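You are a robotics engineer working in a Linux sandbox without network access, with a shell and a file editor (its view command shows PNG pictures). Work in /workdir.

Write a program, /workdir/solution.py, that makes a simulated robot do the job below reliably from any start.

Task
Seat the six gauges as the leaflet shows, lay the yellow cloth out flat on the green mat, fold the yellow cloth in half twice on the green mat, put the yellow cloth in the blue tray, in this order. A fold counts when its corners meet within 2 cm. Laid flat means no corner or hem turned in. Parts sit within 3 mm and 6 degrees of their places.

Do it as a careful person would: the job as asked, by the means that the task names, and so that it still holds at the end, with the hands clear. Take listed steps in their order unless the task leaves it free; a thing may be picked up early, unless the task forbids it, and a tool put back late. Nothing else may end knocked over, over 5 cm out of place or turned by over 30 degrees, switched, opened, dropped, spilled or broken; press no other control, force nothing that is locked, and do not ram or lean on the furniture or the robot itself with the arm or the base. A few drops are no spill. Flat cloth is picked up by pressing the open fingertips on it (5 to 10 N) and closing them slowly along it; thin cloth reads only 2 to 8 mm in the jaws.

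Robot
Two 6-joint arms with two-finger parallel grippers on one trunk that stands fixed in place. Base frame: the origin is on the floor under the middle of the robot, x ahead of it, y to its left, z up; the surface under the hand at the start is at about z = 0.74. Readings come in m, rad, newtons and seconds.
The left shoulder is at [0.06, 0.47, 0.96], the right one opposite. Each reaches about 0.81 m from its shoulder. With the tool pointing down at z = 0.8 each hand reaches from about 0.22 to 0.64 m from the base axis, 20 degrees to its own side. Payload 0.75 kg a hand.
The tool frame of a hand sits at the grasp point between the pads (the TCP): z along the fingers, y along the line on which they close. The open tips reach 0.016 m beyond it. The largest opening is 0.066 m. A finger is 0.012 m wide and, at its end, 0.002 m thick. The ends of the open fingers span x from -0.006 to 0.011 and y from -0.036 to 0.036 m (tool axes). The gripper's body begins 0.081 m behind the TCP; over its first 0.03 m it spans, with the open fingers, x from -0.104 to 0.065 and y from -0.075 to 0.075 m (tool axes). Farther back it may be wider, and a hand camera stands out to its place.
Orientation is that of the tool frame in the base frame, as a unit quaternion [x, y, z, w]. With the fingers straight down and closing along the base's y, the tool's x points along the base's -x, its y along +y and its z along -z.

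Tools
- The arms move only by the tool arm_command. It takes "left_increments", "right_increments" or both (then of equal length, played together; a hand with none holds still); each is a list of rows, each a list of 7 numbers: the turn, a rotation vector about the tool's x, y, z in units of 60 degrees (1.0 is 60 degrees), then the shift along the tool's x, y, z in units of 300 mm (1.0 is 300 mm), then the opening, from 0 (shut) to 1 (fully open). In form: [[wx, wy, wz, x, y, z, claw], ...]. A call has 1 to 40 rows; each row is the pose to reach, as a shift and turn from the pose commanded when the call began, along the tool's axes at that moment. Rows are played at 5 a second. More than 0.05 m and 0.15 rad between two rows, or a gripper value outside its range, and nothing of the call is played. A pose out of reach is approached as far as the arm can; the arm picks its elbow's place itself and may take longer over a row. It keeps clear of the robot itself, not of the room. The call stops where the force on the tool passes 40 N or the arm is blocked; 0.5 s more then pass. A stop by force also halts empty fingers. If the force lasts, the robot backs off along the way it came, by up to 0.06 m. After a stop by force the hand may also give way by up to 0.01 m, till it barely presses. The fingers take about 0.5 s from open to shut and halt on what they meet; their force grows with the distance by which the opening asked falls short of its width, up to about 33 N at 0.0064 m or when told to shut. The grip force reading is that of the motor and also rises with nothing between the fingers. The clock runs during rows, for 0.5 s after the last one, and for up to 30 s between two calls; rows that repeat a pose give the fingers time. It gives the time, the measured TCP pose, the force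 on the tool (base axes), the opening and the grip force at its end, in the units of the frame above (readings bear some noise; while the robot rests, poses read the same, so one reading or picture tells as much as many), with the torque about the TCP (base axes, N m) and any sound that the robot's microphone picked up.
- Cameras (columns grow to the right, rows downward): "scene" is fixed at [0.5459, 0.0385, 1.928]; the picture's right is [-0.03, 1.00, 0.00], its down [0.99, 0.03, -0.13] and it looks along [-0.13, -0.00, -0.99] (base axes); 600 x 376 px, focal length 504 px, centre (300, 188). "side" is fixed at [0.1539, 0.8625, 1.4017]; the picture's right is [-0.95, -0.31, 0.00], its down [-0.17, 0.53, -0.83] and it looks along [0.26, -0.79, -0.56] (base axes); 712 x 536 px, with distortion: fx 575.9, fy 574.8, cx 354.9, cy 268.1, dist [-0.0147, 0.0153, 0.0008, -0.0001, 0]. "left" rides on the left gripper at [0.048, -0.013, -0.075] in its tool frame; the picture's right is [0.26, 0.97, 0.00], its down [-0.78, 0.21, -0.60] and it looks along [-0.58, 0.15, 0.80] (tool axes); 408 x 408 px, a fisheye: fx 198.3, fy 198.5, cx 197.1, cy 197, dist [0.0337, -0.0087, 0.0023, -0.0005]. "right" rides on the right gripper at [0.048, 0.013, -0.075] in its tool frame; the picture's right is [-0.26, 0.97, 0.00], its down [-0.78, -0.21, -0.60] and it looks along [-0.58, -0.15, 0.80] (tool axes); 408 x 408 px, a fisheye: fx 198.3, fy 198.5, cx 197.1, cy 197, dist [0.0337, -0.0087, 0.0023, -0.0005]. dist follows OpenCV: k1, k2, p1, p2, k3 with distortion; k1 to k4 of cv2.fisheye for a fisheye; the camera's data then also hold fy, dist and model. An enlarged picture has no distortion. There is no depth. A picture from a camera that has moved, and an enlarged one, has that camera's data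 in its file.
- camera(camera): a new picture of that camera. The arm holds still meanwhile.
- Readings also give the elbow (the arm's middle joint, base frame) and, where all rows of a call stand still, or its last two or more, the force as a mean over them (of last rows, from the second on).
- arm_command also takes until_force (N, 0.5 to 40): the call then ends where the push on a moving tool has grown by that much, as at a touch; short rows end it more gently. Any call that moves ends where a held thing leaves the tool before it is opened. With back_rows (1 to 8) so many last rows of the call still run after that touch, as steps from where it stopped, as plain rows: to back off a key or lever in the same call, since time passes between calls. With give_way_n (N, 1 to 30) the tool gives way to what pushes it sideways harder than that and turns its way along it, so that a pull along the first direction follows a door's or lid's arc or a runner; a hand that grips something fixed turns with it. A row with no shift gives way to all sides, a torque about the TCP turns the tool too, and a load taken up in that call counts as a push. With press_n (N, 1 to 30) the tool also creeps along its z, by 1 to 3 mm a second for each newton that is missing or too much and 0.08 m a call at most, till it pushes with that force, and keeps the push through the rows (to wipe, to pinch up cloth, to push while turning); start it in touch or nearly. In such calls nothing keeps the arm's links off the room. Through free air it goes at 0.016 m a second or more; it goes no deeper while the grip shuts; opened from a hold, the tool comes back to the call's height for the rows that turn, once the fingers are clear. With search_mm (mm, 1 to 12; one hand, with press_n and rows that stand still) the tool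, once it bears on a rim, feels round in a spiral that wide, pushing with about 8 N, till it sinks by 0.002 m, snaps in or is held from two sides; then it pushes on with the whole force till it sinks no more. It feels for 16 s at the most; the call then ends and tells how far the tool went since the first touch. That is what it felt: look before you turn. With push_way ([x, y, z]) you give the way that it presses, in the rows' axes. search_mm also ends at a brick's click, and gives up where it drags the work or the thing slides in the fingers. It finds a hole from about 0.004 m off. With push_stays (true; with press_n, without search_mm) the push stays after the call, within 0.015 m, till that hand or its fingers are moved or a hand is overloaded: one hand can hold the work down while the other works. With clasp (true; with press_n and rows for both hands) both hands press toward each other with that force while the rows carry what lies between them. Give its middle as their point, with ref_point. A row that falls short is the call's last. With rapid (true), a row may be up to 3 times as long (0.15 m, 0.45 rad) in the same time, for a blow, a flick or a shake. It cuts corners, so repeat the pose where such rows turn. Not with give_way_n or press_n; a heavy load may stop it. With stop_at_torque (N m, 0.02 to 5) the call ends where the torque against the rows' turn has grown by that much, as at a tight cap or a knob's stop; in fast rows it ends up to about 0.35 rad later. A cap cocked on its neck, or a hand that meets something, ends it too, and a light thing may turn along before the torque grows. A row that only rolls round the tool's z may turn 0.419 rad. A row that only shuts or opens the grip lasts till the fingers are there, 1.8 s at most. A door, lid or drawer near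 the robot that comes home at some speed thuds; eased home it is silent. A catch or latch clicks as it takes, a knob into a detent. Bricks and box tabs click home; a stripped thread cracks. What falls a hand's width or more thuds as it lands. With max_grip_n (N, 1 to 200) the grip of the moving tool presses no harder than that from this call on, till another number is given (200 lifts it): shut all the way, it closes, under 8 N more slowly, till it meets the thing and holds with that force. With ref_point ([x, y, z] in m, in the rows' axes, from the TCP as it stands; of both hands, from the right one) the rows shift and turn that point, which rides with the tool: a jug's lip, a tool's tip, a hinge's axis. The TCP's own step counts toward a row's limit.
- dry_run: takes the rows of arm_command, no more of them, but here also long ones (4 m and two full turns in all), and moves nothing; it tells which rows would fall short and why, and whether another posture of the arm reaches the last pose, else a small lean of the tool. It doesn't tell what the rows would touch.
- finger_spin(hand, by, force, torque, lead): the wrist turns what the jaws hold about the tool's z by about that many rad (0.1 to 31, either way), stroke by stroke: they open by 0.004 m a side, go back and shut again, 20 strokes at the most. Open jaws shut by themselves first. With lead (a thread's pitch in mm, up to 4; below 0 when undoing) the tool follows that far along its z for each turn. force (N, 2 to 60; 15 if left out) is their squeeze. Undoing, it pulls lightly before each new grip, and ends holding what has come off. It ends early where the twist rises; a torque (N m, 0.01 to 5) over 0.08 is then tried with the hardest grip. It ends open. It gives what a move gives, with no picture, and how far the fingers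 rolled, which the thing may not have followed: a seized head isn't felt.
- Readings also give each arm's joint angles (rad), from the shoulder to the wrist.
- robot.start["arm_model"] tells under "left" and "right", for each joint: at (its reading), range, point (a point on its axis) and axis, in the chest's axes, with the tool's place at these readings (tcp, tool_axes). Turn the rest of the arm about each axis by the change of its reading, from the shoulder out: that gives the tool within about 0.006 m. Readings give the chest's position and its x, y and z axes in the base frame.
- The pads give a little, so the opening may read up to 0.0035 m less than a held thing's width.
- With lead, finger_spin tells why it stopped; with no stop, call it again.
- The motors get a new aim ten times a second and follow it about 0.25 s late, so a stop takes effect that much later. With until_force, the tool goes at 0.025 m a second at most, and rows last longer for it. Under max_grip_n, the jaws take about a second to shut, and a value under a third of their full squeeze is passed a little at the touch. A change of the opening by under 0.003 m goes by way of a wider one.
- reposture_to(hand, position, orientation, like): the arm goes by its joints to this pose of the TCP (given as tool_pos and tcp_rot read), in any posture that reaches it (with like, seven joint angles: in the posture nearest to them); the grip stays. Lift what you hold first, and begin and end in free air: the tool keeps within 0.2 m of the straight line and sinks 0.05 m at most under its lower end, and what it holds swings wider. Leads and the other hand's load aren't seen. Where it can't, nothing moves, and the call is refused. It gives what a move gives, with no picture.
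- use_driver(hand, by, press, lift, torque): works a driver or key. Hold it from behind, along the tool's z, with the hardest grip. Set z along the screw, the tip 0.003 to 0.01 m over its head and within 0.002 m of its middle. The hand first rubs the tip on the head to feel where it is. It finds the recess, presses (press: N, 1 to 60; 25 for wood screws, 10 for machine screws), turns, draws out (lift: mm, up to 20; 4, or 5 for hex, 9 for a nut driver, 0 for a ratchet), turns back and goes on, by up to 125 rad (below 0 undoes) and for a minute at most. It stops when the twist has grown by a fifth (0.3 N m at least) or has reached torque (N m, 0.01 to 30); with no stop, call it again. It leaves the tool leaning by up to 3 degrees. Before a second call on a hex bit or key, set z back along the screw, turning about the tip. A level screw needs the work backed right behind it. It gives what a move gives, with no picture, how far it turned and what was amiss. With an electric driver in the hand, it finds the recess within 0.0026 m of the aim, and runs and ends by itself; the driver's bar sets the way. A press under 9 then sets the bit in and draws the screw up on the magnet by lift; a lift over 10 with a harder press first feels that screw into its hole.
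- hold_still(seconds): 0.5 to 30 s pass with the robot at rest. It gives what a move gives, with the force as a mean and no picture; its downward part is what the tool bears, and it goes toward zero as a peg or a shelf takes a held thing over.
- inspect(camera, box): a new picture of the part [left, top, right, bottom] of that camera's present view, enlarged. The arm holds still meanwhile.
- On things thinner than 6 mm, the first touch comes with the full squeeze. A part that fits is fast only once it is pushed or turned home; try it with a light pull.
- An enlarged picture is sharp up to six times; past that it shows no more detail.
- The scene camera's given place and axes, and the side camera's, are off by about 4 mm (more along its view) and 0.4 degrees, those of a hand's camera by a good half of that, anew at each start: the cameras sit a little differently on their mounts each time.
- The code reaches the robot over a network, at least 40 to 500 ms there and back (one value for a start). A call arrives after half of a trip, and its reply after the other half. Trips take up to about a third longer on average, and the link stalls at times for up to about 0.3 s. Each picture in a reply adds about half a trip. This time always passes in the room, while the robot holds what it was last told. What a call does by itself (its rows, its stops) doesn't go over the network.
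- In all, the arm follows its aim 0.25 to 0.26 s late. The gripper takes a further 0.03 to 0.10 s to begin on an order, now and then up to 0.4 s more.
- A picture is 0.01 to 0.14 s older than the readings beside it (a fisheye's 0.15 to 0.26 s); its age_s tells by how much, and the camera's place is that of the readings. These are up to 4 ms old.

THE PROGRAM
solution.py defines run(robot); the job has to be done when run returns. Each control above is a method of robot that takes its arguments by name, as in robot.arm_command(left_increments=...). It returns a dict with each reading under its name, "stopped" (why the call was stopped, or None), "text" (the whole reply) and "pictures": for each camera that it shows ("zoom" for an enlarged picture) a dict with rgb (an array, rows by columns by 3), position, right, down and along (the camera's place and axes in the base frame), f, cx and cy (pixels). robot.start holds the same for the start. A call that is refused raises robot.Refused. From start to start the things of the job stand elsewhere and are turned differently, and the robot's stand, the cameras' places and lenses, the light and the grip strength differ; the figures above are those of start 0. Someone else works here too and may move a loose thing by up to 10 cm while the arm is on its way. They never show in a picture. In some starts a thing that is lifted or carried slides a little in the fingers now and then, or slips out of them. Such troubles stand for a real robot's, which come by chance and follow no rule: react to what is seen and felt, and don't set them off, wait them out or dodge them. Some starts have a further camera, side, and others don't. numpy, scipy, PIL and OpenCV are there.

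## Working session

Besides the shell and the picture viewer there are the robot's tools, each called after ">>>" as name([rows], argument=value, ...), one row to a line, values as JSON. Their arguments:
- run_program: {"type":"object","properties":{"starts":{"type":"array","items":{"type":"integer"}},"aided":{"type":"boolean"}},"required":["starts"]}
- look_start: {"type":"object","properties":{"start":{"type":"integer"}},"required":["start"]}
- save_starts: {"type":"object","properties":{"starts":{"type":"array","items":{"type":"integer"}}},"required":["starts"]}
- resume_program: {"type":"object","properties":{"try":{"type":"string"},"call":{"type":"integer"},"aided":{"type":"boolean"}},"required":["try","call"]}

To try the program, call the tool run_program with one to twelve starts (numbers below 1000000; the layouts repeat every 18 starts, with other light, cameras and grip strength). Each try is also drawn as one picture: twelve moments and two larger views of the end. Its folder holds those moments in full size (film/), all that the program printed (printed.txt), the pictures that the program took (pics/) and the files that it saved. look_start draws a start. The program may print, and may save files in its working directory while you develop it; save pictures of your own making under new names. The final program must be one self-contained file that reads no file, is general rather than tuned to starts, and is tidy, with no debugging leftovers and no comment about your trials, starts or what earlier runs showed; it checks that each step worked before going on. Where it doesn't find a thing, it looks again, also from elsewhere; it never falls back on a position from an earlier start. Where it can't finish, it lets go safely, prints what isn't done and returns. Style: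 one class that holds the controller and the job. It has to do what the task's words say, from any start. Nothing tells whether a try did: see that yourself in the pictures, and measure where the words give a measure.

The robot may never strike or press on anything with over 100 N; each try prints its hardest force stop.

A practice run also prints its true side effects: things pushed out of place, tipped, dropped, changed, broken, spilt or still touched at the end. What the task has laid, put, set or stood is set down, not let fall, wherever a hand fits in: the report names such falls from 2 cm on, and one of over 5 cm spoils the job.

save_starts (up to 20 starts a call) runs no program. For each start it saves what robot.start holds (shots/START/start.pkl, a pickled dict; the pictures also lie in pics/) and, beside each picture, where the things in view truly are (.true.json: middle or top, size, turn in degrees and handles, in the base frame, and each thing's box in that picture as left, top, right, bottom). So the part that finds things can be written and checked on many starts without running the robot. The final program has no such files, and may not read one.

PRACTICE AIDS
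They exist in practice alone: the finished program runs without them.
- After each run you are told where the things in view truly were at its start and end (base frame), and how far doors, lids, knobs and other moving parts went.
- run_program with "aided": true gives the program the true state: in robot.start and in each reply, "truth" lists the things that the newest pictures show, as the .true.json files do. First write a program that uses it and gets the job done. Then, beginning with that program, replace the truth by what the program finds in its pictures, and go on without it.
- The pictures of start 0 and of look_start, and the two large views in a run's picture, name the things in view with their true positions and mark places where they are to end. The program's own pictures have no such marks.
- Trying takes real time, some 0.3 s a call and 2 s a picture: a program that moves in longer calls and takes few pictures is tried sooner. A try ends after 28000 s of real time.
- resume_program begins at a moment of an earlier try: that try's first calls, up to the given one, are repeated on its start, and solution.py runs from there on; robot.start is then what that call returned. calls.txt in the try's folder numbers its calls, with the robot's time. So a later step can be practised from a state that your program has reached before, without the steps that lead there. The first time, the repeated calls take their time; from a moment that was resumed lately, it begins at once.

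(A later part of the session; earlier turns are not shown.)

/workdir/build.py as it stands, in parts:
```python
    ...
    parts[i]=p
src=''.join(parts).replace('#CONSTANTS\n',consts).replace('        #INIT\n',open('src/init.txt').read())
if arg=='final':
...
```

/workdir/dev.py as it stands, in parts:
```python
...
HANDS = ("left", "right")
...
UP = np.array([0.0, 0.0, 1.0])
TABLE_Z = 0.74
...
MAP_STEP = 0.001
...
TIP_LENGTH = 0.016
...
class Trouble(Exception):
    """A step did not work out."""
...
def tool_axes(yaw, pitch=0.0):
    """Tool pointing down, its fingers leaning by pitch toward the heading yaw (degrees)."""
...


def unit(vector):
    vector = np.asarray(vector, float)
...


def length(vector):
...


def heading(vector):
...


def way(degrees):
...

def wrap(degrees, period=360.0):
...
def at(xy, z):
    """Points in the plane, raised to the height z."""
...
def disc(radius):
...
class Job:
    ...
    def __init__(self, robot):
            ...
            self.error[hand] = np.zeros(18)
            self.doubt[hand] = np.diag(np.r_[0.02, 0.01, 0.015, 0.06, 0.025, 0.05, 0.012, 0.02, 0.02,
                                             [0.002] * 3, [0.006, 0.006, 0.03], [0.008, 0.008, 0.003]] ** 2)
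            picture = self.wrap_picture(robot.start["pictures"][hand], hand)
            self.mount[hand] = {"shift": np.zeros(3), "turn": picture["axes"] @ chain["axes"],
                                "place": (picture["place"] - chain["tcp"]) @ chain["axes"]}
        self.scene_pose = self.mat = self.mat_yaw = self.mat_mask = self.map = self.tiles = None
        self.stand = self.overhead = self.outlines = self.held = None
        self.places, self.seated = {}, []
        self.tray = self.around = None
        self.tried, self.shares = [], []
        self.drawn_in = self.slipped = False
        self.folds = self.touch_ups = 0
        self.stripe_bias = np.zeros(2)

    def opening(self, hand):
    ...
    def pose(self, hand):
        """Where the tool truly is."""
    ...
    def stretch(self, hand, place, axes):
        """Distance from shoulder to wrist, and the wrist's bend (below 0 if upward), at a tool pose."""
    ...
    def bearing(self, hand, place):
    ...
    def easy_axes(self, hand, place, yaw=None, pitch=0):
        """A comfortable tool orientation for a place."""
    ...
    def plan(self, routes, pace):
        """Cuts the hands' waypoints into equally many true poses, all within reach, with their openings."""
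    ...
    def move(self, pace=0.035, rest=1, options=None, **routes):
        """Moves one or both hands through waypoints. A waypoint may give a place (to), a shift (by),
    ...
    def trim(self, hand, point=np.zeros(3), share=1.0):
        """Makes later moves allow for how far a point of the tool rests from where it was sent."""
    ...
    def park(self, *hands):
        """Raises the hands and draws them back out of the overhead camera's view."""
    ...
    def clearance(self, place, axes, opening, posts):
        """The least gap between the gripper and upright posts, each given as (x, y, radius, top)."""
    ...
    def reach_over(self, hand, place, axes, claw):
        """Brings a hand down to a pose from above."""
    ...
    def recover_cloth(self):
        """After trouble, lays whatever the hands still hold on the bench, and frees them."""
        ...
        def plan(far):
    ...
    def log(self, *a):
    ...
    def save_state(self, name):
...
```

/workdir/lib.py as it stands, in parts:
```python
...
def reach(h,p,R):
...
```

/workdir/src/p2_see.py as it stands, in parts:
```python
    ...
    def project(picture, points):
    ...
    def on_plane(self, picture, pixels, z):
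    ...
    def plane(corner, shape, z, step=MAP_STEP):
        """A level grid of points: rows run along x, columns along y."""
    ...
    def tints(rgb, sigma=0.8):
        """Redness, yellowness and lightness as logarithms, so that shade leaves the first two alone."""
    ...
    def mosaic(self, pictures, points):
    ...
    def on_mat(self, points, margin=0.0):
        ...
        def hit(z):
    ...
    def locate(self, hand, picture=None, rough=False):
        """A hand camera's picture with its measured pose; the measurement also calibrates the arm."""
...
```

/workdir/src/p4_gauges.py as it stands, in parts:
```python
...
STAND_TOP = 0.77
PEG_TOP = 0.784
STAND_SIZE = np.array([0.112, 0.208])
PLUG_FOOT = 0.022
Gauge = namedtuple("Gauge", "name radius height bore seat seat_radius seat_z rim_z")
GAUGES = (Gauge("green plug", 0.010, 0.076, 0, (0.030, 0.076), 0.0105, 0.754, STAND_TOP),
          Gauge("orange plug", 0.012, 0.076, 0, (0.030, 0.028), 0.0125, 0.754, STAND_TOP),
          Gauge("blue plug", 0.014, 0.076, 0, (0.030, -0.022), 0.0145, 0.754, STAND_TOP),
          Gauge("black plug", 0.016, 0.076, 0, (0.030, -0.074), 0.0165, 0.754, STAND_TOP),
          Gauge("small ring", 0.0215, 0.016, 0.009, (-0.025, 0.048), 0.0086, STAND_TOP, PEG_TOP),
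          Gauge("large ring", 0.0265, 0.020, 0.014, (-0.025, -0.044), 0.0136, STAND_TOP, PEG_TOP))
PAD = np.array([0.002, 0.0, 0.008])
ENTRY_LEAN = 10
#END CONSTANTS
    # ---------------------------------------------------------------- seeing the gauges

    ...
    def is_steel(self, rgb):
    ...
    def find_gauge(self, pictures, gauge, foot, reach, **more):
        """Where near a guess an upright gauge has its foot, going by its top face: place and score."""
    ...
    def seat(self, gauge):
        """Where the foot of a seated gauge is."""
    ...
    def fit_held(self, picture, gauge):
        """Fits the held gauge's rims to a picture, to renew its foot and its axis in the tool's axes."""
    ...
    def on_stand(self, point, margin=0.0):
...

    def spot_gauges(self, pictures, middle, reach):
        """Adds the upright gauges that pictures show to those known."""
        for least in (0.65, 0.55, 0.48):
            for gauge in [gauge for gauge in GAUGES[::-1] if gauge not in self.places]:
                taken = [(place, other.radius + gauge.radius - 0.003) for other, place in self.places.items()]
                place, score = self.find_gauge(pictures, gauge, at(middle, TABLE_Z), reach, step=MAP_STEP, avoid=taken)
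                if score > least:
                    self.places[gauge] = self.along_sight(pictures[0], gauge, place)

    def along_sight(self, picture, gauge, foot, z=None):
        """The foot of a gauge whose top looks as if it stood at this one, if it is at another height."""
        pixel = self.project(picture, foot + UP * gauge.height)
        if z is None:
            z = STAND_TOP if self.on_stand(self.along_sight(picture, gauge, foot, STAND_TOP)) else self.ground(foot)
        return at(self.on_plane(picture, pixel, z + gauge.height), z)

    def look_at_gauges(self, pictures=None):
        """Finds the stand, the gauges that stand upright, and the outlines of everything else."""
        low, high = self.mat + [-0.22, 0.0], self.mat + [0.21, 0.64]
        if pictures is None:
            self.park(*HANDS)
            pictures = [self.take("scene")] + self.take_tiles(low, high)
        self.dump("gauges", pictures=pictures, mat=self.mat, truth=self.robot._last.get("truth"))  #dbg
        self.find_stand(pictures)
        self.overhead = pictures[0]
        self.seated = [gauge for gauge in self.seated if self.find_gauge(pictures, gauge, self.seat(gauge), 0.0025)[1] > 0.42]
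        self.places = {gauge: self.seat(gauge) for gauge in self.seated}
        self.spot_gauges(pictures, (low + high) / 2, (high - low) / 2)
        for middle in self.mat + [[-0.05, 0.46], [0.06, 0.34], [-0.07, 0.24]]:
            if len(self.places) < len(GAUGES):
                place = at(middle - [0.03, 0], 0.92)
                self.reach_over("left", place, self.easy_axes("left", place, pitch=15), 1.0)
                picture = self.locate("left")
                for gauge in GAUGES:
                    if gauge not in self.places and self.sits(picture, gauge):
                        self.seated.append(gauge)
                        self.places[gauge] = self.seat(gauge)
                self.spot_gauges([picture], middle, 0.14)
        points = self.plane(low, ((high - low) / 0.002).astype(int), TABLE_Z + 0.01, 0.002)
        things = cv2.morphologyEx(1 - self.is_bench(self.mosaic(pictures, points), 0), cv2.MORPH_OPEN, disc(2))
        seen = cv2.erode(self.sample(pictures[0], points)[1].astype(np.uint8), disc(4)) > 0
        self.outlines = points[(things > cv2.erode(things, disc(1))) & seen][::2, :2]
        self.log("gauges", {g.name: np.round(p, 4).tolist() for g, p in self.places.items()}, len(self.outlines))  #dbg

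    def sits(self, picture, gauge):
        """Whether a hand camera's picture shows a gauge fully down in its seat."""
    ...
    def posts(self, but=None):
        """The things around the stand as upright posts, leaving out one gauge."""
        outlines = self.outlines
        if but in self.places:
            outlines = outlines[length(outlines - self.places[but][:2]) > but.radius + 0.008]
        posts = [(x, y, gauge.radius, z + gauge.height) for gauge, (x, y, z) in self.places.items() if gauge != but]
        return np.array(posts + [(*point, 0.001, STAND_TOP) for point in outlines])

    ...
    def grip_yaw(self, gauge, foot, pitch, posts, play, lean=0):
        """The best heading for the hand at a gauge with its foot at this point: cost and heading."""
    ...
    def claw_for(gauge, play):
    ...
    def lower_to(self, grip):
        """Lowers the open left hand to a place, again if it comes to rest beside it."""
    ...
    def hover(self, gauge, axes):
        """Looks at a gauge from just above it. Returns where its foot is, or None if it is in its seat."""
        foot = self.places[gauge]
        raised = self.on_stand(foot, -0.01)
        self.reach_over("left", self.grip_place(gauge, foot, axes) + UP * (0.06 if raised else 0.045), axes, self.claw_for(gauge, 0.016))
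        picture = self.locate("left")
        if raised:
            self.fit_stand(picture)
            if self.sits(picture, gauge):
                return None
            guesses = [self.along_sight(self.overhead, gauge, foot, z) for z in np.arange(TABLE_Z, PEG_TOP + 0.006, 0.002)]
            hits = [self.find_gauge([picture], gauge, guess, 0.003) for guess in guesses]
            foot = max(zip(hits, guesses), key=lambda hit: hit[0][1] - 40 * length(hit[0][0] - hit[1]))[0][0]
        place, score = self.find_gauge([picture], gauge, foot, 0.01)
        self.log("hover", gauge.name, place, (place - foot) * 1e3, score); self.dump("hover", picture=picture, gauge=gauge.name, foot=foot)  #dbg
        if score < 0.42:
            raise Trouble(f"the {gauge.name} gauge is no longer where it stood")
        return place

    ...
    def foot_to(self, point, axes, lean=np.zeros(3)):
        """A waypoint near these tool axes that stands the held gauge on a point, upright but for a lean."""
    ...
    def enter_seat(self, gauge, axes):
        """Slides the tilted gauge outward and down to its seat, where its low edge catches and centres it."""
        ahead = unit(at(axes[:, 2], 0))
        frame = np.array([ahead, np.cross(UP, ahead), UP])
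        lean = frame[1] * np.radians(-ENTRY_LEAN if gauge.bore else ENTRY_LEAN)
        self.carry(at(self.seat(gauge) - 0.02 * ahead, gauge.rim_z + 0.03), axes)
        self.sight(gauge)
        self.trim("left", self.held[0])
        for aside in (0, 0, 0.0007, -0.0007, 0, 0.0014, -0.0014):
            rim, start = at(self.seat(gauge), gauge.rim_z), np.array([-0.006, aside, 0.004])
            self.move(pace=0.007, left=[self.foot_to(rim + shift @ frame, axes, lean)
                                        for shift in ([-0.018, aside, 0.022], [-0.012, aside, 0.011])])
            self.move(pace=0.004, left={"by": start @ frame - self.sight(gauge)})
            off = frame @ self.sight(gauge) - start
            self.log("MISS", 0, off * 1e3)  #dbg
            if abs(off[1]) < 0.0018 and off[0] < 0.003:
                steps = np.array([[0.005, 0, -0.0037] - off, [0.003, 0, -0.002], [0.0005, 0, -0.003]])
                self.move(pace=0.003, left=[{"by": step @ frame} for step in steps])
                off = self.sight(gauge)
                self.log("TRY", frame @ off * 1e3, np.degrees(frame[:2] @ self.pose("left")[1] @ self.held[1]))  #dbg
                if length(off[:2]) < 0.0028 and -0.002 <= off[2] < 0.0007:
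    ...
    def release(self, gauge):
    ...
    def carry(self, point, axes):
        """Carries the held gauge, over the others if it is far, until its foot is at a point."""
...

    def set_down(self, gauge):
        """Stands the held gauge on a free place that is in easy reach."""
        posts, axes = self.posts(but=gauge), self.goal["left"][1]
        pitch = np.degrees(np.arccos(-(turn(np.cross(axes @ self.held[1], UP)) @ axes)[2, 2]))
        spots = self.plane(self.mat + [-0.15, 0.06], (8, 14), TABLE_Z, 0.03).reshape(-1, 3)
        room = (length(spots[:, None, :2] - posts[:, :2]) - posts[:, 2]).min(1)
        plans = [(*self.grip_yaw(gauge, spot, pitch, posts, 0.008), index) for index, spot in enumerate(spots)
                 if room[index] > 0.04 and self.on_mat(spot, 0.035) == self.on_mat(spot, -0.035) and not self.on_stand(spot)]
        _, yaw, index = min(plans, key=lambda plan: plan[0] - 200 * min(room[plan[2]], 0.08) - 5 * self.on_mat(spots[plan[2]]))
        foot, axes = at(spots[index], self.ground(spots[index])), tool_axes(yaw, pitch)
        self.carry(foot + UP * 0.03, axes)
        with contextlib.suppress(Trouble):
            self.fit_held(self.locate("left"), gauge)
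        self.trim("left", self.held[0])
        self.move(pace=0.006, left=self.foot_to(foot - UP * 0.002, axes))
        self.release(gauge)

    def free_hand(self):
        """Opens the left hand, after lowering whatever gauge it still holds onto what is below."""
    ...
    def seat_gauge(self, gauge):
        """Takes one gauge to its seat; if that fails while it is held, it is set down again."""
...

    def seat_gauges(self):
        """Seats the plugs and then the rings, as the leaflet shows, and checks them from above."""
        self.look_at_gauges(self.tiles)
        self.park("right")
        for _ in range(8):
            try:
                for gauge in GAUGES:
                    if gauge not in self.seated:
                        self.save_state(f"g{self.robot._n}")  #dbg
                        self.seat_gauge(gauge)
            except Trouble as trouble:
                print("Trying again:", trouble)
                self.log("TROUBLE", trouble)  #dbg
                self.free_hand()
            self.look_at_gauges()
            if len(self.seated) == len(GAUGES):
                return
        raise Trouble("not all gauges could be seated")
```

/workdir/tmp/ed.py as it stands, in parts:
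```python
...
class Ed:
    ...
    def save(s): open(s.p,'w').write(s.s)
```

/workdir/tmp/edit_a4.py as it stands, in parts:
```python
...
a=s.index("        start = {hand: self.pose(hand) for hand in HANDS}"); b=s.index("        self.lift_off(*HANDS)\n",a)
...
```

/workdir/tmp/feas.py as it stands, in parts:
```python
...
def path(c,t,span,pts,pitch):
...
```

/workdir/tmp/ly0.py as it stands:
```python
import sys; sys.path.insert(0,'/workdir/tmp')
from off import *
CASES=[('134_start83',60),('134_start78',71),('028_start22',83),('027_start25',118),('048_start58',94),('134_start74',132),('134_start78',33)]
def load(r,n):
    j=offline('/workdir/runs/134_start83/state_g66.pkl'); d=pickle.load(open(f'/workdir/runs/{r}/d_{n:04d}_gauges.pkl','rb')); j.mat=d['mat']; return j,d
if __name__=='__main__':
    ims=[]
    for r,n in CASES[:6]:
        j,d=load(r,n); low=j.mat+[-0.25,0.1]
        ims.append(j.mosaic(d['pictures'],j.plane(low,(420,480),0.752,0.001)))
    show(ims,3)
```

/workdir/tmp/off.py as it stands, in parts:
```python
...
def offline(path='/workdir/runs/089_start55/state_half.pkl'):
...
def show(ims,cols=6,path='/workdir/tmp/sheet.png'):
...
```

View /workdir/tmp/sheet.png

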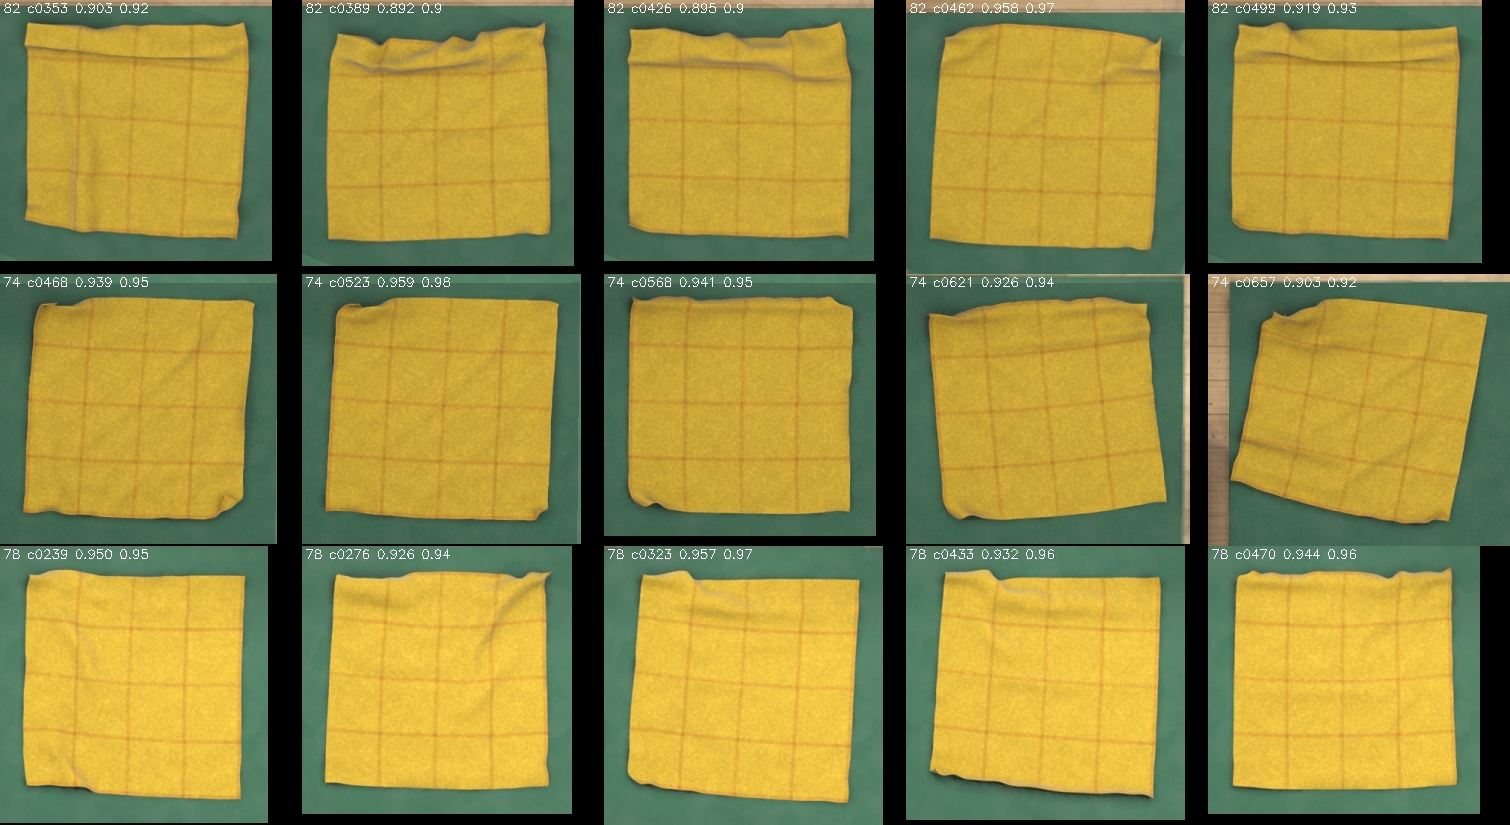

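```bash
cd /workdir; cp -r src src_bak_1300; cat > tmp/edit1.py <<'EOF'
import sys
sys.path.insert(0,'tmp'); from ed import Ed
e=Ed('p4_gauges.py')
e.sub("PLUG_FOOT = 0.022\n","PLUG_FOOT = 0.022\nHANDLE_MIDDLE = 0.045\n")
e.rep('spot_gauges','''
    def spot_gauges(self, pictures, middle, reach):
        """Adds the upright gauges that pictures show to those known."""
        for least in (0.65, 0.55, 0.48):
            for gauge in [gauge for gauge in GAUGES[::-1] if gauge not in self.places]:
                taken = [(place, other.radius + gauge.radius - 0.003) for other, place in self.places.items()]
                taken += [(place, 0.02) for other, place in self.missed[-4:] if other == gauge]
                place, score = self.find_gauge(pictures, gauge, at(middle, TABLE_Z), reach, step=MAP_STEP, avoid=taken)
                if score <= least and gauge.bore:
                    place, score = self.find_gauge(pictures, gauge, at(self.stand[0], PEG_TOP), 0.11, step=MAP_STEP, avoid=taken)
                if score > least:
                    self.places[gauge] = self.along_sight(pictures[0], gauge, place)

    def find_toppled(self, pictures, plug, guess, reach):
        """Where near a guess a plug lies on its side: the middle of its handle and the heading of its foot, or None."""
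        points = self.plane(guess[:2] - reach, (2 * np.ones(2) * reach / MAP_STEP).astype(int), guess[2])
        image = self.mosaic(pictures, points)
        red, yellow, light = self.tints(image)
        painted = {"green": (red < -0.62) & (yellow > 0.2), "orange": red > 0.42, "blue": (yellow < -0.3) & (light > 3.8),
                   "black": (light < 4.25) & (np.abs(red) < 0.2) & (np.abs(yellow) < 0.25)}[plug.name.split()[0]]
        labels, count = ndimage.label(cv2.morphologyEx(painted.astype(np.uint8), cv2.MORPH_OPEN, disc(3)))
        steel, hits = ndimage.uniform_filter(self.is_steel(image).astype(float), 9), []
        for label in range(1, count + 1):
            middle, size, angle = cv2.minAreaRect(points[labels == label][:, :2].astype(np.float32))
            if 0.036 < max(size) < 0.056 and 0.7 * plug.radius < min(size) < 2.2 * plug.radius:
                for yaw in angle + 90 * (size[0] < size[1]) + np.array([0, 180]):
                    cells = (middle + np.outer([0.03, 0.038, -0.038], way(yaw)) - points[0, 0, :2]) / MAP_STEP
                    hits.append((ndimage.map_coordinates(steel, cells.T, order=1) @ [0.5, 0.5, -0.3], at(middle, guess[2]), yaw))
        self.log("toppled?", plug.name, [(round(h[0], 2), np.round(h[1], 3).tolist(), round(h[2])) for h in hits])  #dbg
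        score, middle, yaw = max(hits, key=lambda hit: hit[0], default=(0, None, None))
        return (middle, yaw) if score > 0.3 else None

    def spot_toppled(self, pictures, middle, reach):
        """Notes the plugs that lie on the bench or on the stand."""
        self.toppled = {}
        for plug in [gauge for gauge in GAUGES if not gauge.bore and gauge not in self.seated]:
            found = self.find_toppled(pictures, plug, at(middle, TABLE_Z + plug.radius), reach)
            if found:
                pixel = self.project(pictures[0], found[0])
                raised = self.on_plane(pictures[0], pixel, STAND_TOP + plug.radius)
                self.toppled[plug] = at(raised, STAND_TOP + plug.radius) if self.on_stand(raised) else found[0], found[1]
''')
e.sub('''        self.spot_gauges(pictures, (low + high) / 2, (high - low) / 2)
''','''        self.spot_toppled(pictures, (low + high) / 2, (high - low) / 2)
        self.spot_gauges(pictures, (low + high) / 2, (high - low) / 2)
''')
e.sub("for gauge in [gauge for gauge in GAUGES[::-1] if gauge not in self.places]:","for gauge in [gauge for gauge in GAUGES[::-1] if gauge not in self.places and gauge not in self.toppled]:")
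e.sub("if len(self.places) < len(GAUGES):","if len(self.places) + len(self.toppled) < len(GAUGES):")
e.sub("if gauge not in self.places and self.sits(picture, gauge):","if gauge not in self.places and gauge not in self.toppled and self.sits(picture, gauge):")
e.sub('"""Finds the stand, the gauges that stand upright, and the outlines of everything else."""','"""Finds the stand, the gauges, and the outlines of everything else."""')
e.sub('''        posts = [(x, y, gauge.radius, z + gauge.height) for gauge''','''        if but in self.toppled:
            middle, yaw = self.toppled[but]
            along, across = np.array([way(yaw), way(yaw + 90)]) @ (outlines - middle[:2]).T
            outlines = outlines[(np.abs(along - 0.007) > 0.046) | (np.abs(across) > but.radius + 0.008)]
        posts = [(x, y, gauge.radius, z + gauge.height) for gauge''')
e.sub('''        if score < 0.42:
            raise Trouble(f"the {gauge.name} gauge is no longer''','''        if score < 0.42:
            self.missed.append((gauge, self.along_sight(self.overhead, gauge, self.places[gauge], TABLE_Z)))
            raise Trouble(f"the {gauge.name} gauge is no longer''')
e.sub('''            rim, start = at(self.seat(gauge), gauge.rim_z), np.array([-0.006, aside, 0.004])
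''','''            rim, start = at(self.seat(gauge), gauge.rim_z), np.array([-0.006, aside, 0.004])
            if self.stretch("left", *self.foot_to(rim, axes, lean).values())[1] < 0.22:
                raise Trouble(f"the {gauge.name} gauge has turned in the fingers")
''')
e.rep('set_down','''
    def free_place(self, gauge, pitch, room):
        """A place with room around it where the hand can stand a gauge with this lean: its foot and the hand's heading."""
        posts = self.posts(but=gauge)
        spots = self.plane(self.mat + [-0.15, 0.06], (8, 14), TABLE_Z, 0.03).reshape(-1, 3)
        rooms = (length(spots[:, None, :2] - posts[:, :2]) - posts[:, 2]).min(1)
        plans = [(*self.grip_yaw(gauge, spot, pitch, posts, 0.008), spot, free) for spot, free in zip(spots, rooms)
                 if free > room and self.on_mat(spot, 0.035) == self.on_mat(spot, -0.035) and not self.on_stand(spot)]
        plans = [(cost - 200 * min(free, 0.1) - 5 * self.on_mat(spot), spot, yaw) for cost, yaw, spot, free in plans if yaw is not None]
        if not plans:
            raise Trouble(f"there is no free place for the {gauge.name} gauge")
        _, spot, yaw = min(plans, key=lambda plan: plan[0])
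        return at(spot, self.ground(spot)), yaw

    def stand_on(self, gauge, foot, axes):
        """Stands the held gauge on a place below it."""
        self.carry(foot + UP * 0.03, axes)
        with contextlib.suppress(Trouble):
            self.fit_held(self.locate("left"), gauge)
        self.trim("left", self.held[0])
        self.move(pace=0.006, left=self.foot_to(foot - UP * 0.002, axes))
        self.release(gauge)

    def set_down(self, gauge):
        """Stands the held gauge on a free place that is in easy reach."""
        pitch = np.degrees(np.arctan2(-self.held[1][0], -self.held[1][2]))
        foot, yaw = self.free_place(gauge, pitch, 0.04)
        self.stand_on(gauge, foot, tool_axes(yaw, pitch))

    @staticmethod
    def handle_place(middle, axes, ground):
        """Where the tool is when it holds a lying plug by the handle, with its fingertips clear of the ground."""
        place = middle - axes @ PAD
        lowest = min((place + axes @ [x, 0, TIP_LENGTH])[2] for x in (-0.006, 0.011))
        return place + UP * max(0, ground + 0.003 - lowest)

    def plan_handle_grip(self, plug):
        """How to grip a toppled plug, leaning toward its foot as far as may be: that lean, and whether the hand faces the foot (1 or -1)."""
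        (middle, yaw), posts = self.toppled[plug], self.posts(but=plug)
        posts = posts[posts[:, 3] > middle[2]]
        for least_gap, lean, facing in itertools.product((0.006, 0.0, -0.004), (45, 39, 33, 0, 12, -12, 22, -22, -33), (1, -1)):
            axes = tool_axes(yaw + 90 - 90 * facing, lean * facing)
            place = self.handle_place(middle, axes, middle[2] - plug.radius)
            swing = wrap(yaw + 90 - 90 * facing - self.bearing("left", place))
            distances, bends = np.array([self.stretch("left", place + UP * rise, axes) for rise in (0, 0.12)]).T
            if (lean * facing > -35 and abs(swing) < 135 and 0.22 < distances.min() and distances.max() < 0.565 and 0.35 < bends.min()
                    and bends.max() < 2.1 and self.clearance(place, axes, 2 * plug.radius + 0.012, posts) > least_gap):
                return lean, facing
        raise Trouble(f"the {plug.name} gauge has fallen where the hand cannot take it")

    def stand_up(self, plug):
        """Stands a toppled plug on a free place. If the hand cannot lean far enough for that where it lies,
        it is first laid there in a better way."""
        (middle, yaw), (lean, facing) = self.toppled[plug], self.plan_handle_grip(plug)
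        ground, upright = middle[2] - plug.radius, lean > 30
        foot, new_yaw = self.free_place(plug, facing * (lean - 90) if upright else 6 + 39 * facing, 0.075)
        self.log("STAND UP", plug.name, lean, facing, foot, new_yaw)  #dbg
        axes = tool_axes(yaw + 90 - 90 * facing, lean * facing)
        self.reach_over("left", self.handle_place(middle, axes, ground) + UP * 0.07, axes, self.claw_for(plug, 0.012))
        found = self.find_toppled([self.locate("left")], plug, middle, 0.075)
        if found and abs(wrap(found[1] - yaw)) < 15:
            middle, yaw = found
        axes = tool_axes(yaw + 90 - 90 * facing, lean * facing)
        self.move(left={"to": self.handle_place(middle, axes, ground) + UP * 0.05, "axes": axes})
        self.lower_to(self.handle_place(middle, axes, ground))
        place, axes = self.pose("left")
        self.move(rest=0, left={"claw": 0, "rows": 2})
        self.log("GRIP handle", self.opening("left"), (middle - place) @ axes * 1e3)  #dbg
        if self.opening("left") < 0.8 * plug.radius:
            raise Trouble(f"the fingers missed the {plug.name} gauge")
        handle, up = (middle - place) @ axes * [1, 0, 1], unit(at(-way(yaw), 0) @ axes * [1, 0, 1])
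        self.move(pace=0.025, left=[{"by": UP * 0.12}, {"to": at(foot, 0.89), "axes": tool_axes(new_yaw)}])
        if upright:
            self.held = handle - HANDLE_MIDDLE * up, up
            axes = tool_axes(new_yaw, facing * (lean - 90))
            self.move(pace=0.025, left=self.foot_to(foot + UP * 0.06, axes))
            self.stand_on(plug, foot, axes)
        else:
            axes = tool_axes(new_yaw, lean * facing)
            self.move(pace=0.025, left={"to": foot + UP * (plug.radius + 0.05) - axes @ handle, "axes": axes})
            self.lower_to(foot + UP * plug.radius - axes @ handle)
            self.release(plug)
''')
e.rep('seat_gauges','''
    def seat_gauges(self):
        """Seats the plugs and then the rings, as the leaflet shows, and checks them from above.
        A gauge that gives trouble again and again is left till last."""
        self.look_at_gauges(self.tiles)
        self.park("right")
        troubles = dict.fromkeys(GAUGES, 0)
        for _ in range(MOST_GAUGE_ROUNDS):
            for gauge in sorted(GAUGES, key=lambda gauge: (troubles[gauge] // 2, gauge not in self.toppled)):
                try:
                    self.save_state(f"g{self.robot._n}")  #dbg
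                    if gauge in self.toppled:
                        self.stand_up(gauge)
                        break
                    if gauge not in self.seated:
                        self.seat_gauge(gauge)
                except (Trouble, self.robot.Refused) as trouble:
                    print("Trying again:", trouble)
                    self.log("TROUBLE", trouble)  #dbg
                    troubles[gauge] += 1
                    with contextlib.suppress(Trouble):
                        self.free_hand()
                    break
            self.persist(self.look_at_gauges)
            if len(self.seated) == len(GAUGES):
                return
        raise Trouble("not all gauges could be seated")
''')
e.sub("ENTRY_LEAN = 10\n","ENTRY_LEAN = 10\nMOST_GAUGE_ROUNDS = 20\n")
e.save()
e=Ed('p7_job.py')
e.s=e.s.rstrip('\n')+'''

    def persist(self, step):
        """Does a step that only looks, up to three times until it works."""
        for _ in range(2):
            try:
                return step()
            except (Trouble, self.robot.Refused) as trouble:
                print("Looking again:", trouble)
                self.log("TROUBLE look", trouble)  #dbg
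        return step()

    def run(self):
        """Does the whole job in its order, and leaves the hands clear."""
        undone = ["seat the six gauges", "lay the yellow cloth flat, fold it twice and put it in the blue tray"]
        try:
            self.persist(self.survey)
            self.persist(self.calibrate)
            for step in self.seat_gauges, self.do_cloth:
                step()
                undone.pop(0)
        except (Trouble, self.robot.Refused) as trouble:
            print("Giving up:", trouble)
            self.log("FAILED", trouble)  #dbg
            with contextlib.suppress(Trouble, self.robot.Refused):
                self.free_hand()
                self.recover_cloth()
        with contextlib.suppress(Trouble, self.robot.Refused):
            self.park(*HANDS)
        print("Not done: " + "; ".join(undone) if undone else "All done.")
'''
e.save()
s=open('src/init.txt').read().replace("self.places, self.seated = {}, []","self.places, self.toppled, self.seated, self.missed = {}, {}, [], []"); open('src/init.txt','w').write(s)
EOF
python3 tmp/edit1.py; python3 build.py; cat > tmp/ly1.py <<'EOF'
import sys; sys.path.insert(0,'/workdir/tmp')
from ly0 import *
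import time
def prep(r,n):
    j,d=load(r,n); j.robot=types.SimpleNamespace(_last={}); j.dump=lambda *a,**k:None; j.seated=[]; j.missed=[]; j.log=lambda *a: print(*a) if a[0] in('toppled?',) and a[2] else None
    j.reach_over=lambda *a:(_ for _ in ()).throw(KeyError()); return j,d
for r,n in CASES:
    j,d=prep(r,n); t=time.time()
    try: j.look_at_gauges(d['pictures'])
    except KeyError: print('  missing'); continue
    print(r,n,{g.name:(np.round(v[0],3).tolist(),round(v[1])) for g,v in j.toppled.items()},len(j.places),round(time.time()-t,1))
    for p in j.toppled:
        lean,f=j.plan_handle_grip(p); t=time.time(); print('   ',lean,f,j.free_place(p,f*(lean-90) if lean>30 else 6+39*f,0.075),round(time.time()-t,1))
EOF
python3 tmp/ly1.py; cat go.sh; grep -n "def adopt" -A14 exp/*.py | head -30; sed -n '168,200p;315,334p' src/p2_see.py
```

```text
toppled? orange plug [(np.float64(0.09), [0.369, 0.199, 0.752], 53), (np.float64(1.0), [0.369, 0.199, 0.752], 233)]
toppled? blue plug [(np.float64(-0.0), [0.558, 0.551, 0.754], 180), (np.float64(0.0), [0.558, 0.551, 0.754], 360)]
134_start83 60 {'orange plug': ([0.369, 0.199, 0.752], 233)} 5 2.2
    45 1 (array([0.30964401, 0.07217459, 0.743     ]), -137.90117836218542) 0.2
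toppled? orange plug [(np.float64(0.09), [0.351, 0.231, 0.752], 34), (np.float64(1.0), [0.351, 0.231, 0.752], 214)]
toppled? blue plug [(np.float64(-0.0), [0.561, 0.597, 0.754], 180), (np.float64(0.0), [0.561, 0.597, 0.754], 360)]
134_start78 71 {'orange plug': ([0.351, 0.231, 0.752], 214)} 5 1.8
    33 1 (array([0.31430833, 0.1200463 , 0.743     ]), -124.00513478464455) 0.2
toppled? blue plug [(np.float64(0.06), [0.512, 0.454, 0.754], 10), (np.float64(1.0), [0.512, 0.454, 0.754], 190), (np.float64(-0.0), [0.652, 0.604, 0.754], 180), (np.float64(0.02), [0.652, 0.604, 0.754], 360)]
028_start22 83 {'blue plug': ([0.512, 0.454, 0.754], 190)} 5 2.0
    0 -1 (array([0.41134339, 0.42324109, 0.74      ]), -7.582855779075718) 0.2
toppled? blue plug [(np.float64(0.0), [0.609, 0.546, 0.754], 180), (np.float64(-0.0), [0.609, 0.546, 0.754], 360)]
  missing
toppled? blue plug [(np.float64(-0.0), [0.653, 0.602, 0.754], 180), (np.float64(0.05), [0.653, 0.602, 0.754], 360)]
  missing
toppled? blue plug [(np.float64(-0.0), [0.557, 0.494, 0.754], 0), (np.float64(0.0), [0.557, 0.494, 0.754], 180)]
134_start74 132 {} 6 1.4
toppled? blue plug [(np.float64(0.0), [0.561, 0.597, 0.754], 180), (np.float64(-0.0), [0.561, 0.597, 0.754], 360)]
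134_start78 33 {} 6 1.8
#!/bin/bash
cd /workdir; cat exp/common.py exp/$1.py > tmp/e.py; python3 build.py tmp/e.py; python3 -m py_compile solution.py
exp/common.py:2:def adopt(robot,path):
exp/common.py-3-    j=restore(robot,path); j.__dict__.setdefault('drawn_in',False); j.__dict__.setdefault('most_moves',14); j.__dict__.setdefault('slipped',False); j.reading=robot.start
exp/common.py-4-    for h in HANDS:
exp/common.py-5-        j.claw[h]=j.opening(h)/MAX_OPENING if j.opening(h)>0.012 else 0
exp/common.py-6-        j.resume(h,False)
exp/common.py-7-    return j
exp/common.py-8-def look(j,name,r=0.17):
exp/common.py-9-    cloth=j.look_at_cloth(); j.trace_cloth(name,cloth); j.trace_side(name+'s',at(cloth['middle'],0.75),r); return cloth
exp/common.py-10-def close_up(j,hand,p,name,yaw=None,pitch=35,r=0.03):
exp/common.py-11-    yaw=j.bearing(hand,p) if yaw is None else yaw
exp/common.py-12-    pose=j.tips_to(at(p-0.055*way(yaw),0.775),tool_axes(yaw,pitch))
exp/common.py-13-    j.reach_over(hand,pose['to'],pose['axes'],1.0)
exp/common.py-14-    j.shot(name,j.take(hand,at(p,0.75)+r*np.array(list(itertools.product([-1,1],[-1,1],[-.4,.4]))))['rgb'])
exp/common.py-15-def corners(j,name=''):
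exp/common.py-16-    j.take('scene'); t=j.truth('yellow cloth')
--
exp/common_old.py:2:def adopt(robot,path):
exp/common_old.py-3-    j=restore(robot,path); j.reading=robot.start
exp/common_old.py-4-    for h in HANDS:
exp/common_old.py-5-        j.claw[h]=j.opening(h)/MAX_OPENING if j.opening(h)>0.012 else 0
exp/common_old.py-6-        j.resume(h,False)
exp/common_old.py-7-    return j
exp/common_old.py-8-def look(j,name,r=0.17):
exp/common_old.py-9-    cloth=j.look_at_cloth(); j.trace_cloth(name,cloth); j.trace_side(name+'s',at(cloth['middle'],0.75),r); return cloth
exp/common_old.py-10-def lean_pose(j,hand,point,yaws,claw,tilt=0,out=None):
exp/common_old.py-11-    best=None
exp/common_old.py-12-    for yaw in yaws:
exp/common_old.py-13-        for pitch in range(8,48,2):
exp/common_old.py-14-            A=tool_axes(yaw,pitch)
exp/common_old.py-15-            if tilt: A=turn(np.cross(UP,at(way(out),0))*np.radians(tilt))@A
    def survey(self):
        """Maps the bench; the mat's known size corrects the overhead camera's pose."""
        self.park(*HANDS)
        frame = self.balance("scene")
        self.scene_pose = {"place": frame["place"], "axes": frame["axes"]}
        middle = self.find_mat([frame])[0]
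        tiles = self.take_tiles(middle + [-0.23, -0.52], middle + [0.21, 0.62])
        middle, angle, edges = self.find_mat([frame] + tiles)
        sides = np.array([side for side, _ in edges])
        pixels = self.project(frame, at([point for _, point in edges], MAT_Z))

        def posed(change):
            return {"place": frame["place"] + change[:3], "axes": frame["axes"] @ turn(change[3:6])}

        def misses(change):
            points = self.on_plane(dict(frame, **posed(change)), pixels, MAT_Z)[:, :2] - middle - change[6:8]
            gaps = (points * way(angle + change[8] + 90 * sides).T).sum(1) - MAT_SIZE[sides % 2] / 2
            return np.r_[gaps / 0.001, change[:6] / [0.004, 0.004, 0.012, 0.007, 0.007, 0.007]]

        change = optimize.least_squares(misses, np.zeros(9), loss="soft_l1", x_scale=0.01).x
        self.scene_pose = posed(change)
        self.mat, self.mat_yaw = middle + change[6:8], angle + change[8]
        self.log("survey", change, self.mat, self.mat_yaw, len(tiles))  #dbg
        for picture in [frame] + tiles:
            picture.update(self.scene_pose)
        grid = self.plane(MAP_ORIGIN, MAP_SHAPE, TABLE_Z)
        self.mat_mask = self.on_mat(grid).astype(np.uint8)
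        grid[..., 2] += (MAT_Z - TABLE_Z) * cv2.dilate(self.mat_mask, disc(3))
        self.tiles = [frame] + tiles
        image = self.mosaic(self.tiles, grid)
        image = np.dstack([image, 255 * self.is_bench(image, 3)]).astype(np.uint8)
        self.map = [image, blur(image, 1.5), blur(image, 4)]

    def calibrate(self):
        """Looks at the bench from several poses with both hands to learn their errors."""
        views = [(-0.1, 0.14, 0.99, 0, 0), (-0.12, 0.3, 0.93, 25, 0), (0.04, 0.25, 0.94, -10, 25), (-0.1, 0.17, 0.92, -25, 15)]
        located = dict.fromkeys(HANDS, 0)
        for x, y, z, yaw, pitch in views:
            routes = {}
            for hand in HANDS:
                place = at(self.mat + [x, y * SIDE[hand]], z)
                axes = self.easy_axes(hand, place, self.bearing(hand, place) + yaw * SIDE[hand], pitch)
                routes[hand] = {"to": place, "axes": axes, "claw": 1.0}
            self.move(pace=0.045, rest=2, **routes)
            for hand in HANDS:
                picture = None
                if hand not in self.gain:
                    picture = self.balance(hand)
                    self.find_fingertips(hand, picture)
                located[hand] += self.locate(hand, picture, rough=located[hand] < 3)["located"]
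        if min(located.values()) < 2:
            raise Trouble("the hands cannot find their place over the bench")
```

```bash
cd /workdir; cat > tmp/ly2.py <<'EOF'
import sys; sys.path.insert(0,'/workdir/tmp')
from ly0 import *
ims=[]
for (r,n),c in zip(CASES[3:5],[(0.465,0.185),(0.46,0.31)]):
    j,d=load(r,n); P=j.plane(np.array(c)-0.07,(140,140),0.756,0.001); im=j.mosaic(d['pictures'],P); red,yel,li=j.tints(im)
    ims+=[cv2.resize(x,None,fx=2,fy=2) for x in [im]+[np.dstack([np.clip(v*255,0,255).astype(np.uint8)]*3) for v in (red+.5,yel+.5,(li-3)/2.5,((li < 4.25) & (np.abs(red) < 0.2) & (np.abs(yel) < 0.25))*1.0)]]
    m=(li<4.0)&(length(P[...,:2]-c)<0.03); print(np.percentile(red[m],[5,50,95]),np.percentile(yel[m],[5,50,95]))
show(ims,5)
EOF
python3 tmp/ly2.py
```

```text
[-0.019418    0.04651999  0.22216558] [-0.04150238  0.02150631  0.27521706]
[0.         0.0606246  0.14146354] [0.         0.04348516 0.14875137]
```

View /workdir/tmp/sheet.png

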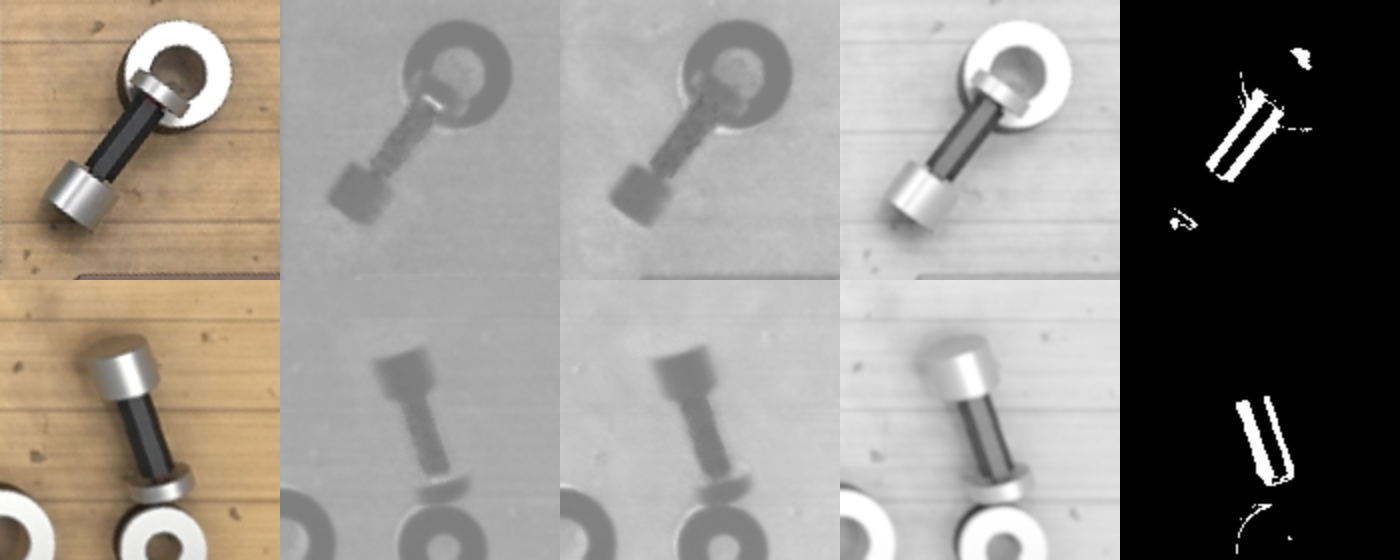

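```bash
cd /workdir; cat > tmp/edit1.py <<'EOF'
import sys
sys.path.insert(0,'tmp'); from ed import Ed
e=Ed('p4_gauges.py')
e.sub('"black": (light < 4.25) & (np.abs(red) < 0.2) & (np.abs(yellow) < 0.25)}','"black": (light < 4.5) & (np.abs(red) < 0.15) & (np.abs(yellow) < 0.2)}')
e.sub('''        labels, count = ndimage.label(cv2.morphologyEx(painted.astype(np.uint8), cv2.MORPH_OPEN, disc(3)))
        steel, hits = ndimage.uniform_filter(self.is_steel(image).astype(float), 9), []
''','''        painted = cv2.morphologyEx(cv2.morphologyEx(painted.astype(np.uint8), cv2.MORPH_OPEN, disc(1)), cv2.MORPH_CLOSE, disc(4))
        labels, count = ndimage.label(cv2.morphologyEx(painted, cv2.MORPH_OPEN, disc(4)))
        steel, hits = ndimage.uniform_filter(self.is_steel(image).astype(float), 5), []
        probes = [(along, across * plug.radius) for along in (0.028, 0.034, 0.04) for across in (-0.5, 0, 0.5)]
        probes += [(0.036, -plug.radius - 0.007), (0.036, plug.radius + 0.007), (0.053, 0), (-0.038, 0)]
''')
e.sub('''                    cells = (middle + np.outer([0.03, 0.038, -0.038], way(yaw)) - points[0, 0, :2]) / MAP_STEP
                    hits.append((ndimage.map_coordinates(steel, cells.T, order=1) @ [0.5, 0.5, -0.3], at(middle, guess[2]), yaw))
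''','''                    cells = (middle + probes @ np.array([way(yaw), way(yaw + 90)]) - points[0, 0, :2]) / MAP_STEP
                    shares = ndimage.map_coordinates(steel, cells.T, order=1)
                    hits.append((shares[:9].mean() - 0.6 * shares[9:].mean(), at(middle, guess[2]), yaw))
''')
e.sub("return (middle, yaw) if score > 0.3 else None","return (middle, yaw) if score > 0.45 else None")
e.sub('''        foot, new_yaw = self.free_place(plug, facing * (lean - 90) if upright else 6 + 39 * facing, 0.075)
''','''        foot, new_yaw = self.free_place(plug, facing * (lean - 90) * upright, 0.075)
        if not upright:
            new_yaw = self.bearing("left", foot) + np.copysign(90, wrap(yaw + 90 - 90 * facing - self.bearing("left", middle)))
''')
e.sub("it is first laid there in a better way.","it is first laid there crosswise.")
e.sub('''[{"by": UP * 0.12}, {"to": at(foot, 0.89), "axes": tool_axes(new_yaw)}]''','''[{"by": UP * 0.12}, {"to": at(foot, 0.89), "axes": self.easy_axes("left", at(foot, 0.89), new_yaw)}]''')
e.save()
EOF
python3 tmp/edit1.py; python3 build.py; sed -i "s/f\*(lean-90) if lean>30 else 6+39\*f/f*(lean-90) if lean>30 else 0/; s/j.log=lambda \*a: print(\*a) if a\[0\] in('toppled?',) and a\[2\] else None/j.log=lambda *a: print(a[1],[(float(h[0]),h[2]) for h in a[2]]) if a[0]=='toppled?' and any(h[0]>0.15 for h in a[2]) else None/" tmp/ly1.py; python3 tmp/ly1.py
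cat > tmp/ly3.py <<'EOF'
import sys; sys.path.insert(0,'/workdir/tmp')
from off import *
from multiprocessing import Pool
def one(f):
    try: d=pickle.load(open(f,'rb'))
    except Exception: return
    j=offline('/workdir/runs/134_start83/state_g66.pkl'); j.mat=d['mat']; j.seated=[]; out=[]
    j.log=lambda *a: out.extend((a[1],float(h[0]),h[1]) for h in a[2] if h[0]>0.2) if a[0]=='toppled?' else None
    j.stand=(j.mat+[0.075,0.335],0); low, high = j.mat + [-0.22, 0.0], j.mat + [0.21, 0.64]
    j.spot_toppled(d['pictures'],(low+high)/2,(high-low)/2); return (f[14:],out) if out else None
fs=[f for r in sorted(glob.glob('/workdir/runs/*')) for f in sorted(glob.glob(r+'/d_*gauges.pkl'))[:2]]
print(len(fs))
with Pool(8) as p:
    for r in p.map(one,fs):
        if r: print(r)
EOF
time python3 tmp/ly3.py
```

```text
orange plug [(0.04, 53), (0.99, 233)]
134_start83 60 {'orange plug': ([0.369, 0.199, 0.752], 233)} 5 2.2
    45 1 (array([0.30964401, 0.07217459, 0.743     ]), -137.90117836218542) 0.2
orange plug [(0.19, 34), (1.0, 214)]
134_start78 71 {'orange plug': ([0.351, 0.231, 0.752], 214)} 5 1.7
    33 1 (array([0.31430833, 0.1200463 , 0.743     ]), -124.00513478464455) 0.2
blue plug [(0.19, 10), (1.0, 190), (0.03, 0), (0.0, 180)]
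028_start22 83 {'blue plug': ([0.512, 0.454, 0.754], 190)} 5 2.0
    0 -1 (array([0.41134339, 0.09324109, 0.743     ]), -47.00731988378633) 0.1
black plug [(0.37, 148), (0.91, 328)]
027_start25 118 {'black plug': ([0.464, 0.178, 0.756], 328)} 5 1.9
    0 1 (array([0.36568105, 0.0667532 , 0.743     ]), -52.84509499297008) 0.1
black plug [(0.47, 19), (0.86, 199)]
048_start58 94 {'black plug': ([0.469, 0.313, 0.756], 199)} 5 1.5
    0 -1 (array([0.41133386, 0.09253281, 0.743     ]), -47.061764975317296) 0.1
134_start74 132 {} 6 1.4
134_start78 33 {} 6 1.7
117
('021_start10/d_0156_gauges.pkl', [('orange plug', 0.99, [0.633, 0.325, 0.752]), ('orange plug', 0.36, [0.633, 0.325, 0.752]), ('blue plug', 0.57, [0.654, 0.278, 0.754]), ('blue plug', 0.75, [0.654, 0.278, 0.754]), ('black plug', 0.28, [0.669, 0.287, 0.756]), ('black plug', 1.0, [0.743, 0.249, 0.756]), ('black plug', 0.35, [0.743, 0.249, 0.756])])
('025_start21/d_0047_gauges.pkl', [('green plug', 0.26, [0.589, 0.345, 0.75]), ('green plug', 1.0, [0.589, 0.345, 0.75])])
('027_start25/d_0118_gauges.pkl', [('black plug', 0.37, [0.464, 0.178, 0.756]), ('black plug', 0.91, [0.464, 0.178, 0.756])])
('028_start22/d_0083_gauges.pkl', [('blue plug', 1.0, [0.512, 0.454, 0.754])])
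('048_start58/d_0084_gauges.pkl', [('black plug', 0.44, [0.469, 0.312, 0.756]), ('black plug', 0.86, [0.469, 0.312, 0.756])])
('048_start59/d_0131_gauges.pkl', [('black plug', 0.61, [0.251, 0.313, 0.756])])
('065_start59/d_0087_gauges.pkl', [('black plug', 0.45, [0.249, 0.313, 0.756])])
('134_start75/d_0128_gauges.pkl', [('black plug', 0.3, [0.578, 0.297, 0.756]), ('black plug', 0.71, [0.582, 0.196, 0.756])])
('134_start83/d_0060_gauges.pkl', [('orange plug', 0.99, [0.369, 0.199, 0.752])])
real	0m36.063s
user	0m58.047s
sys	0m12.684s
```

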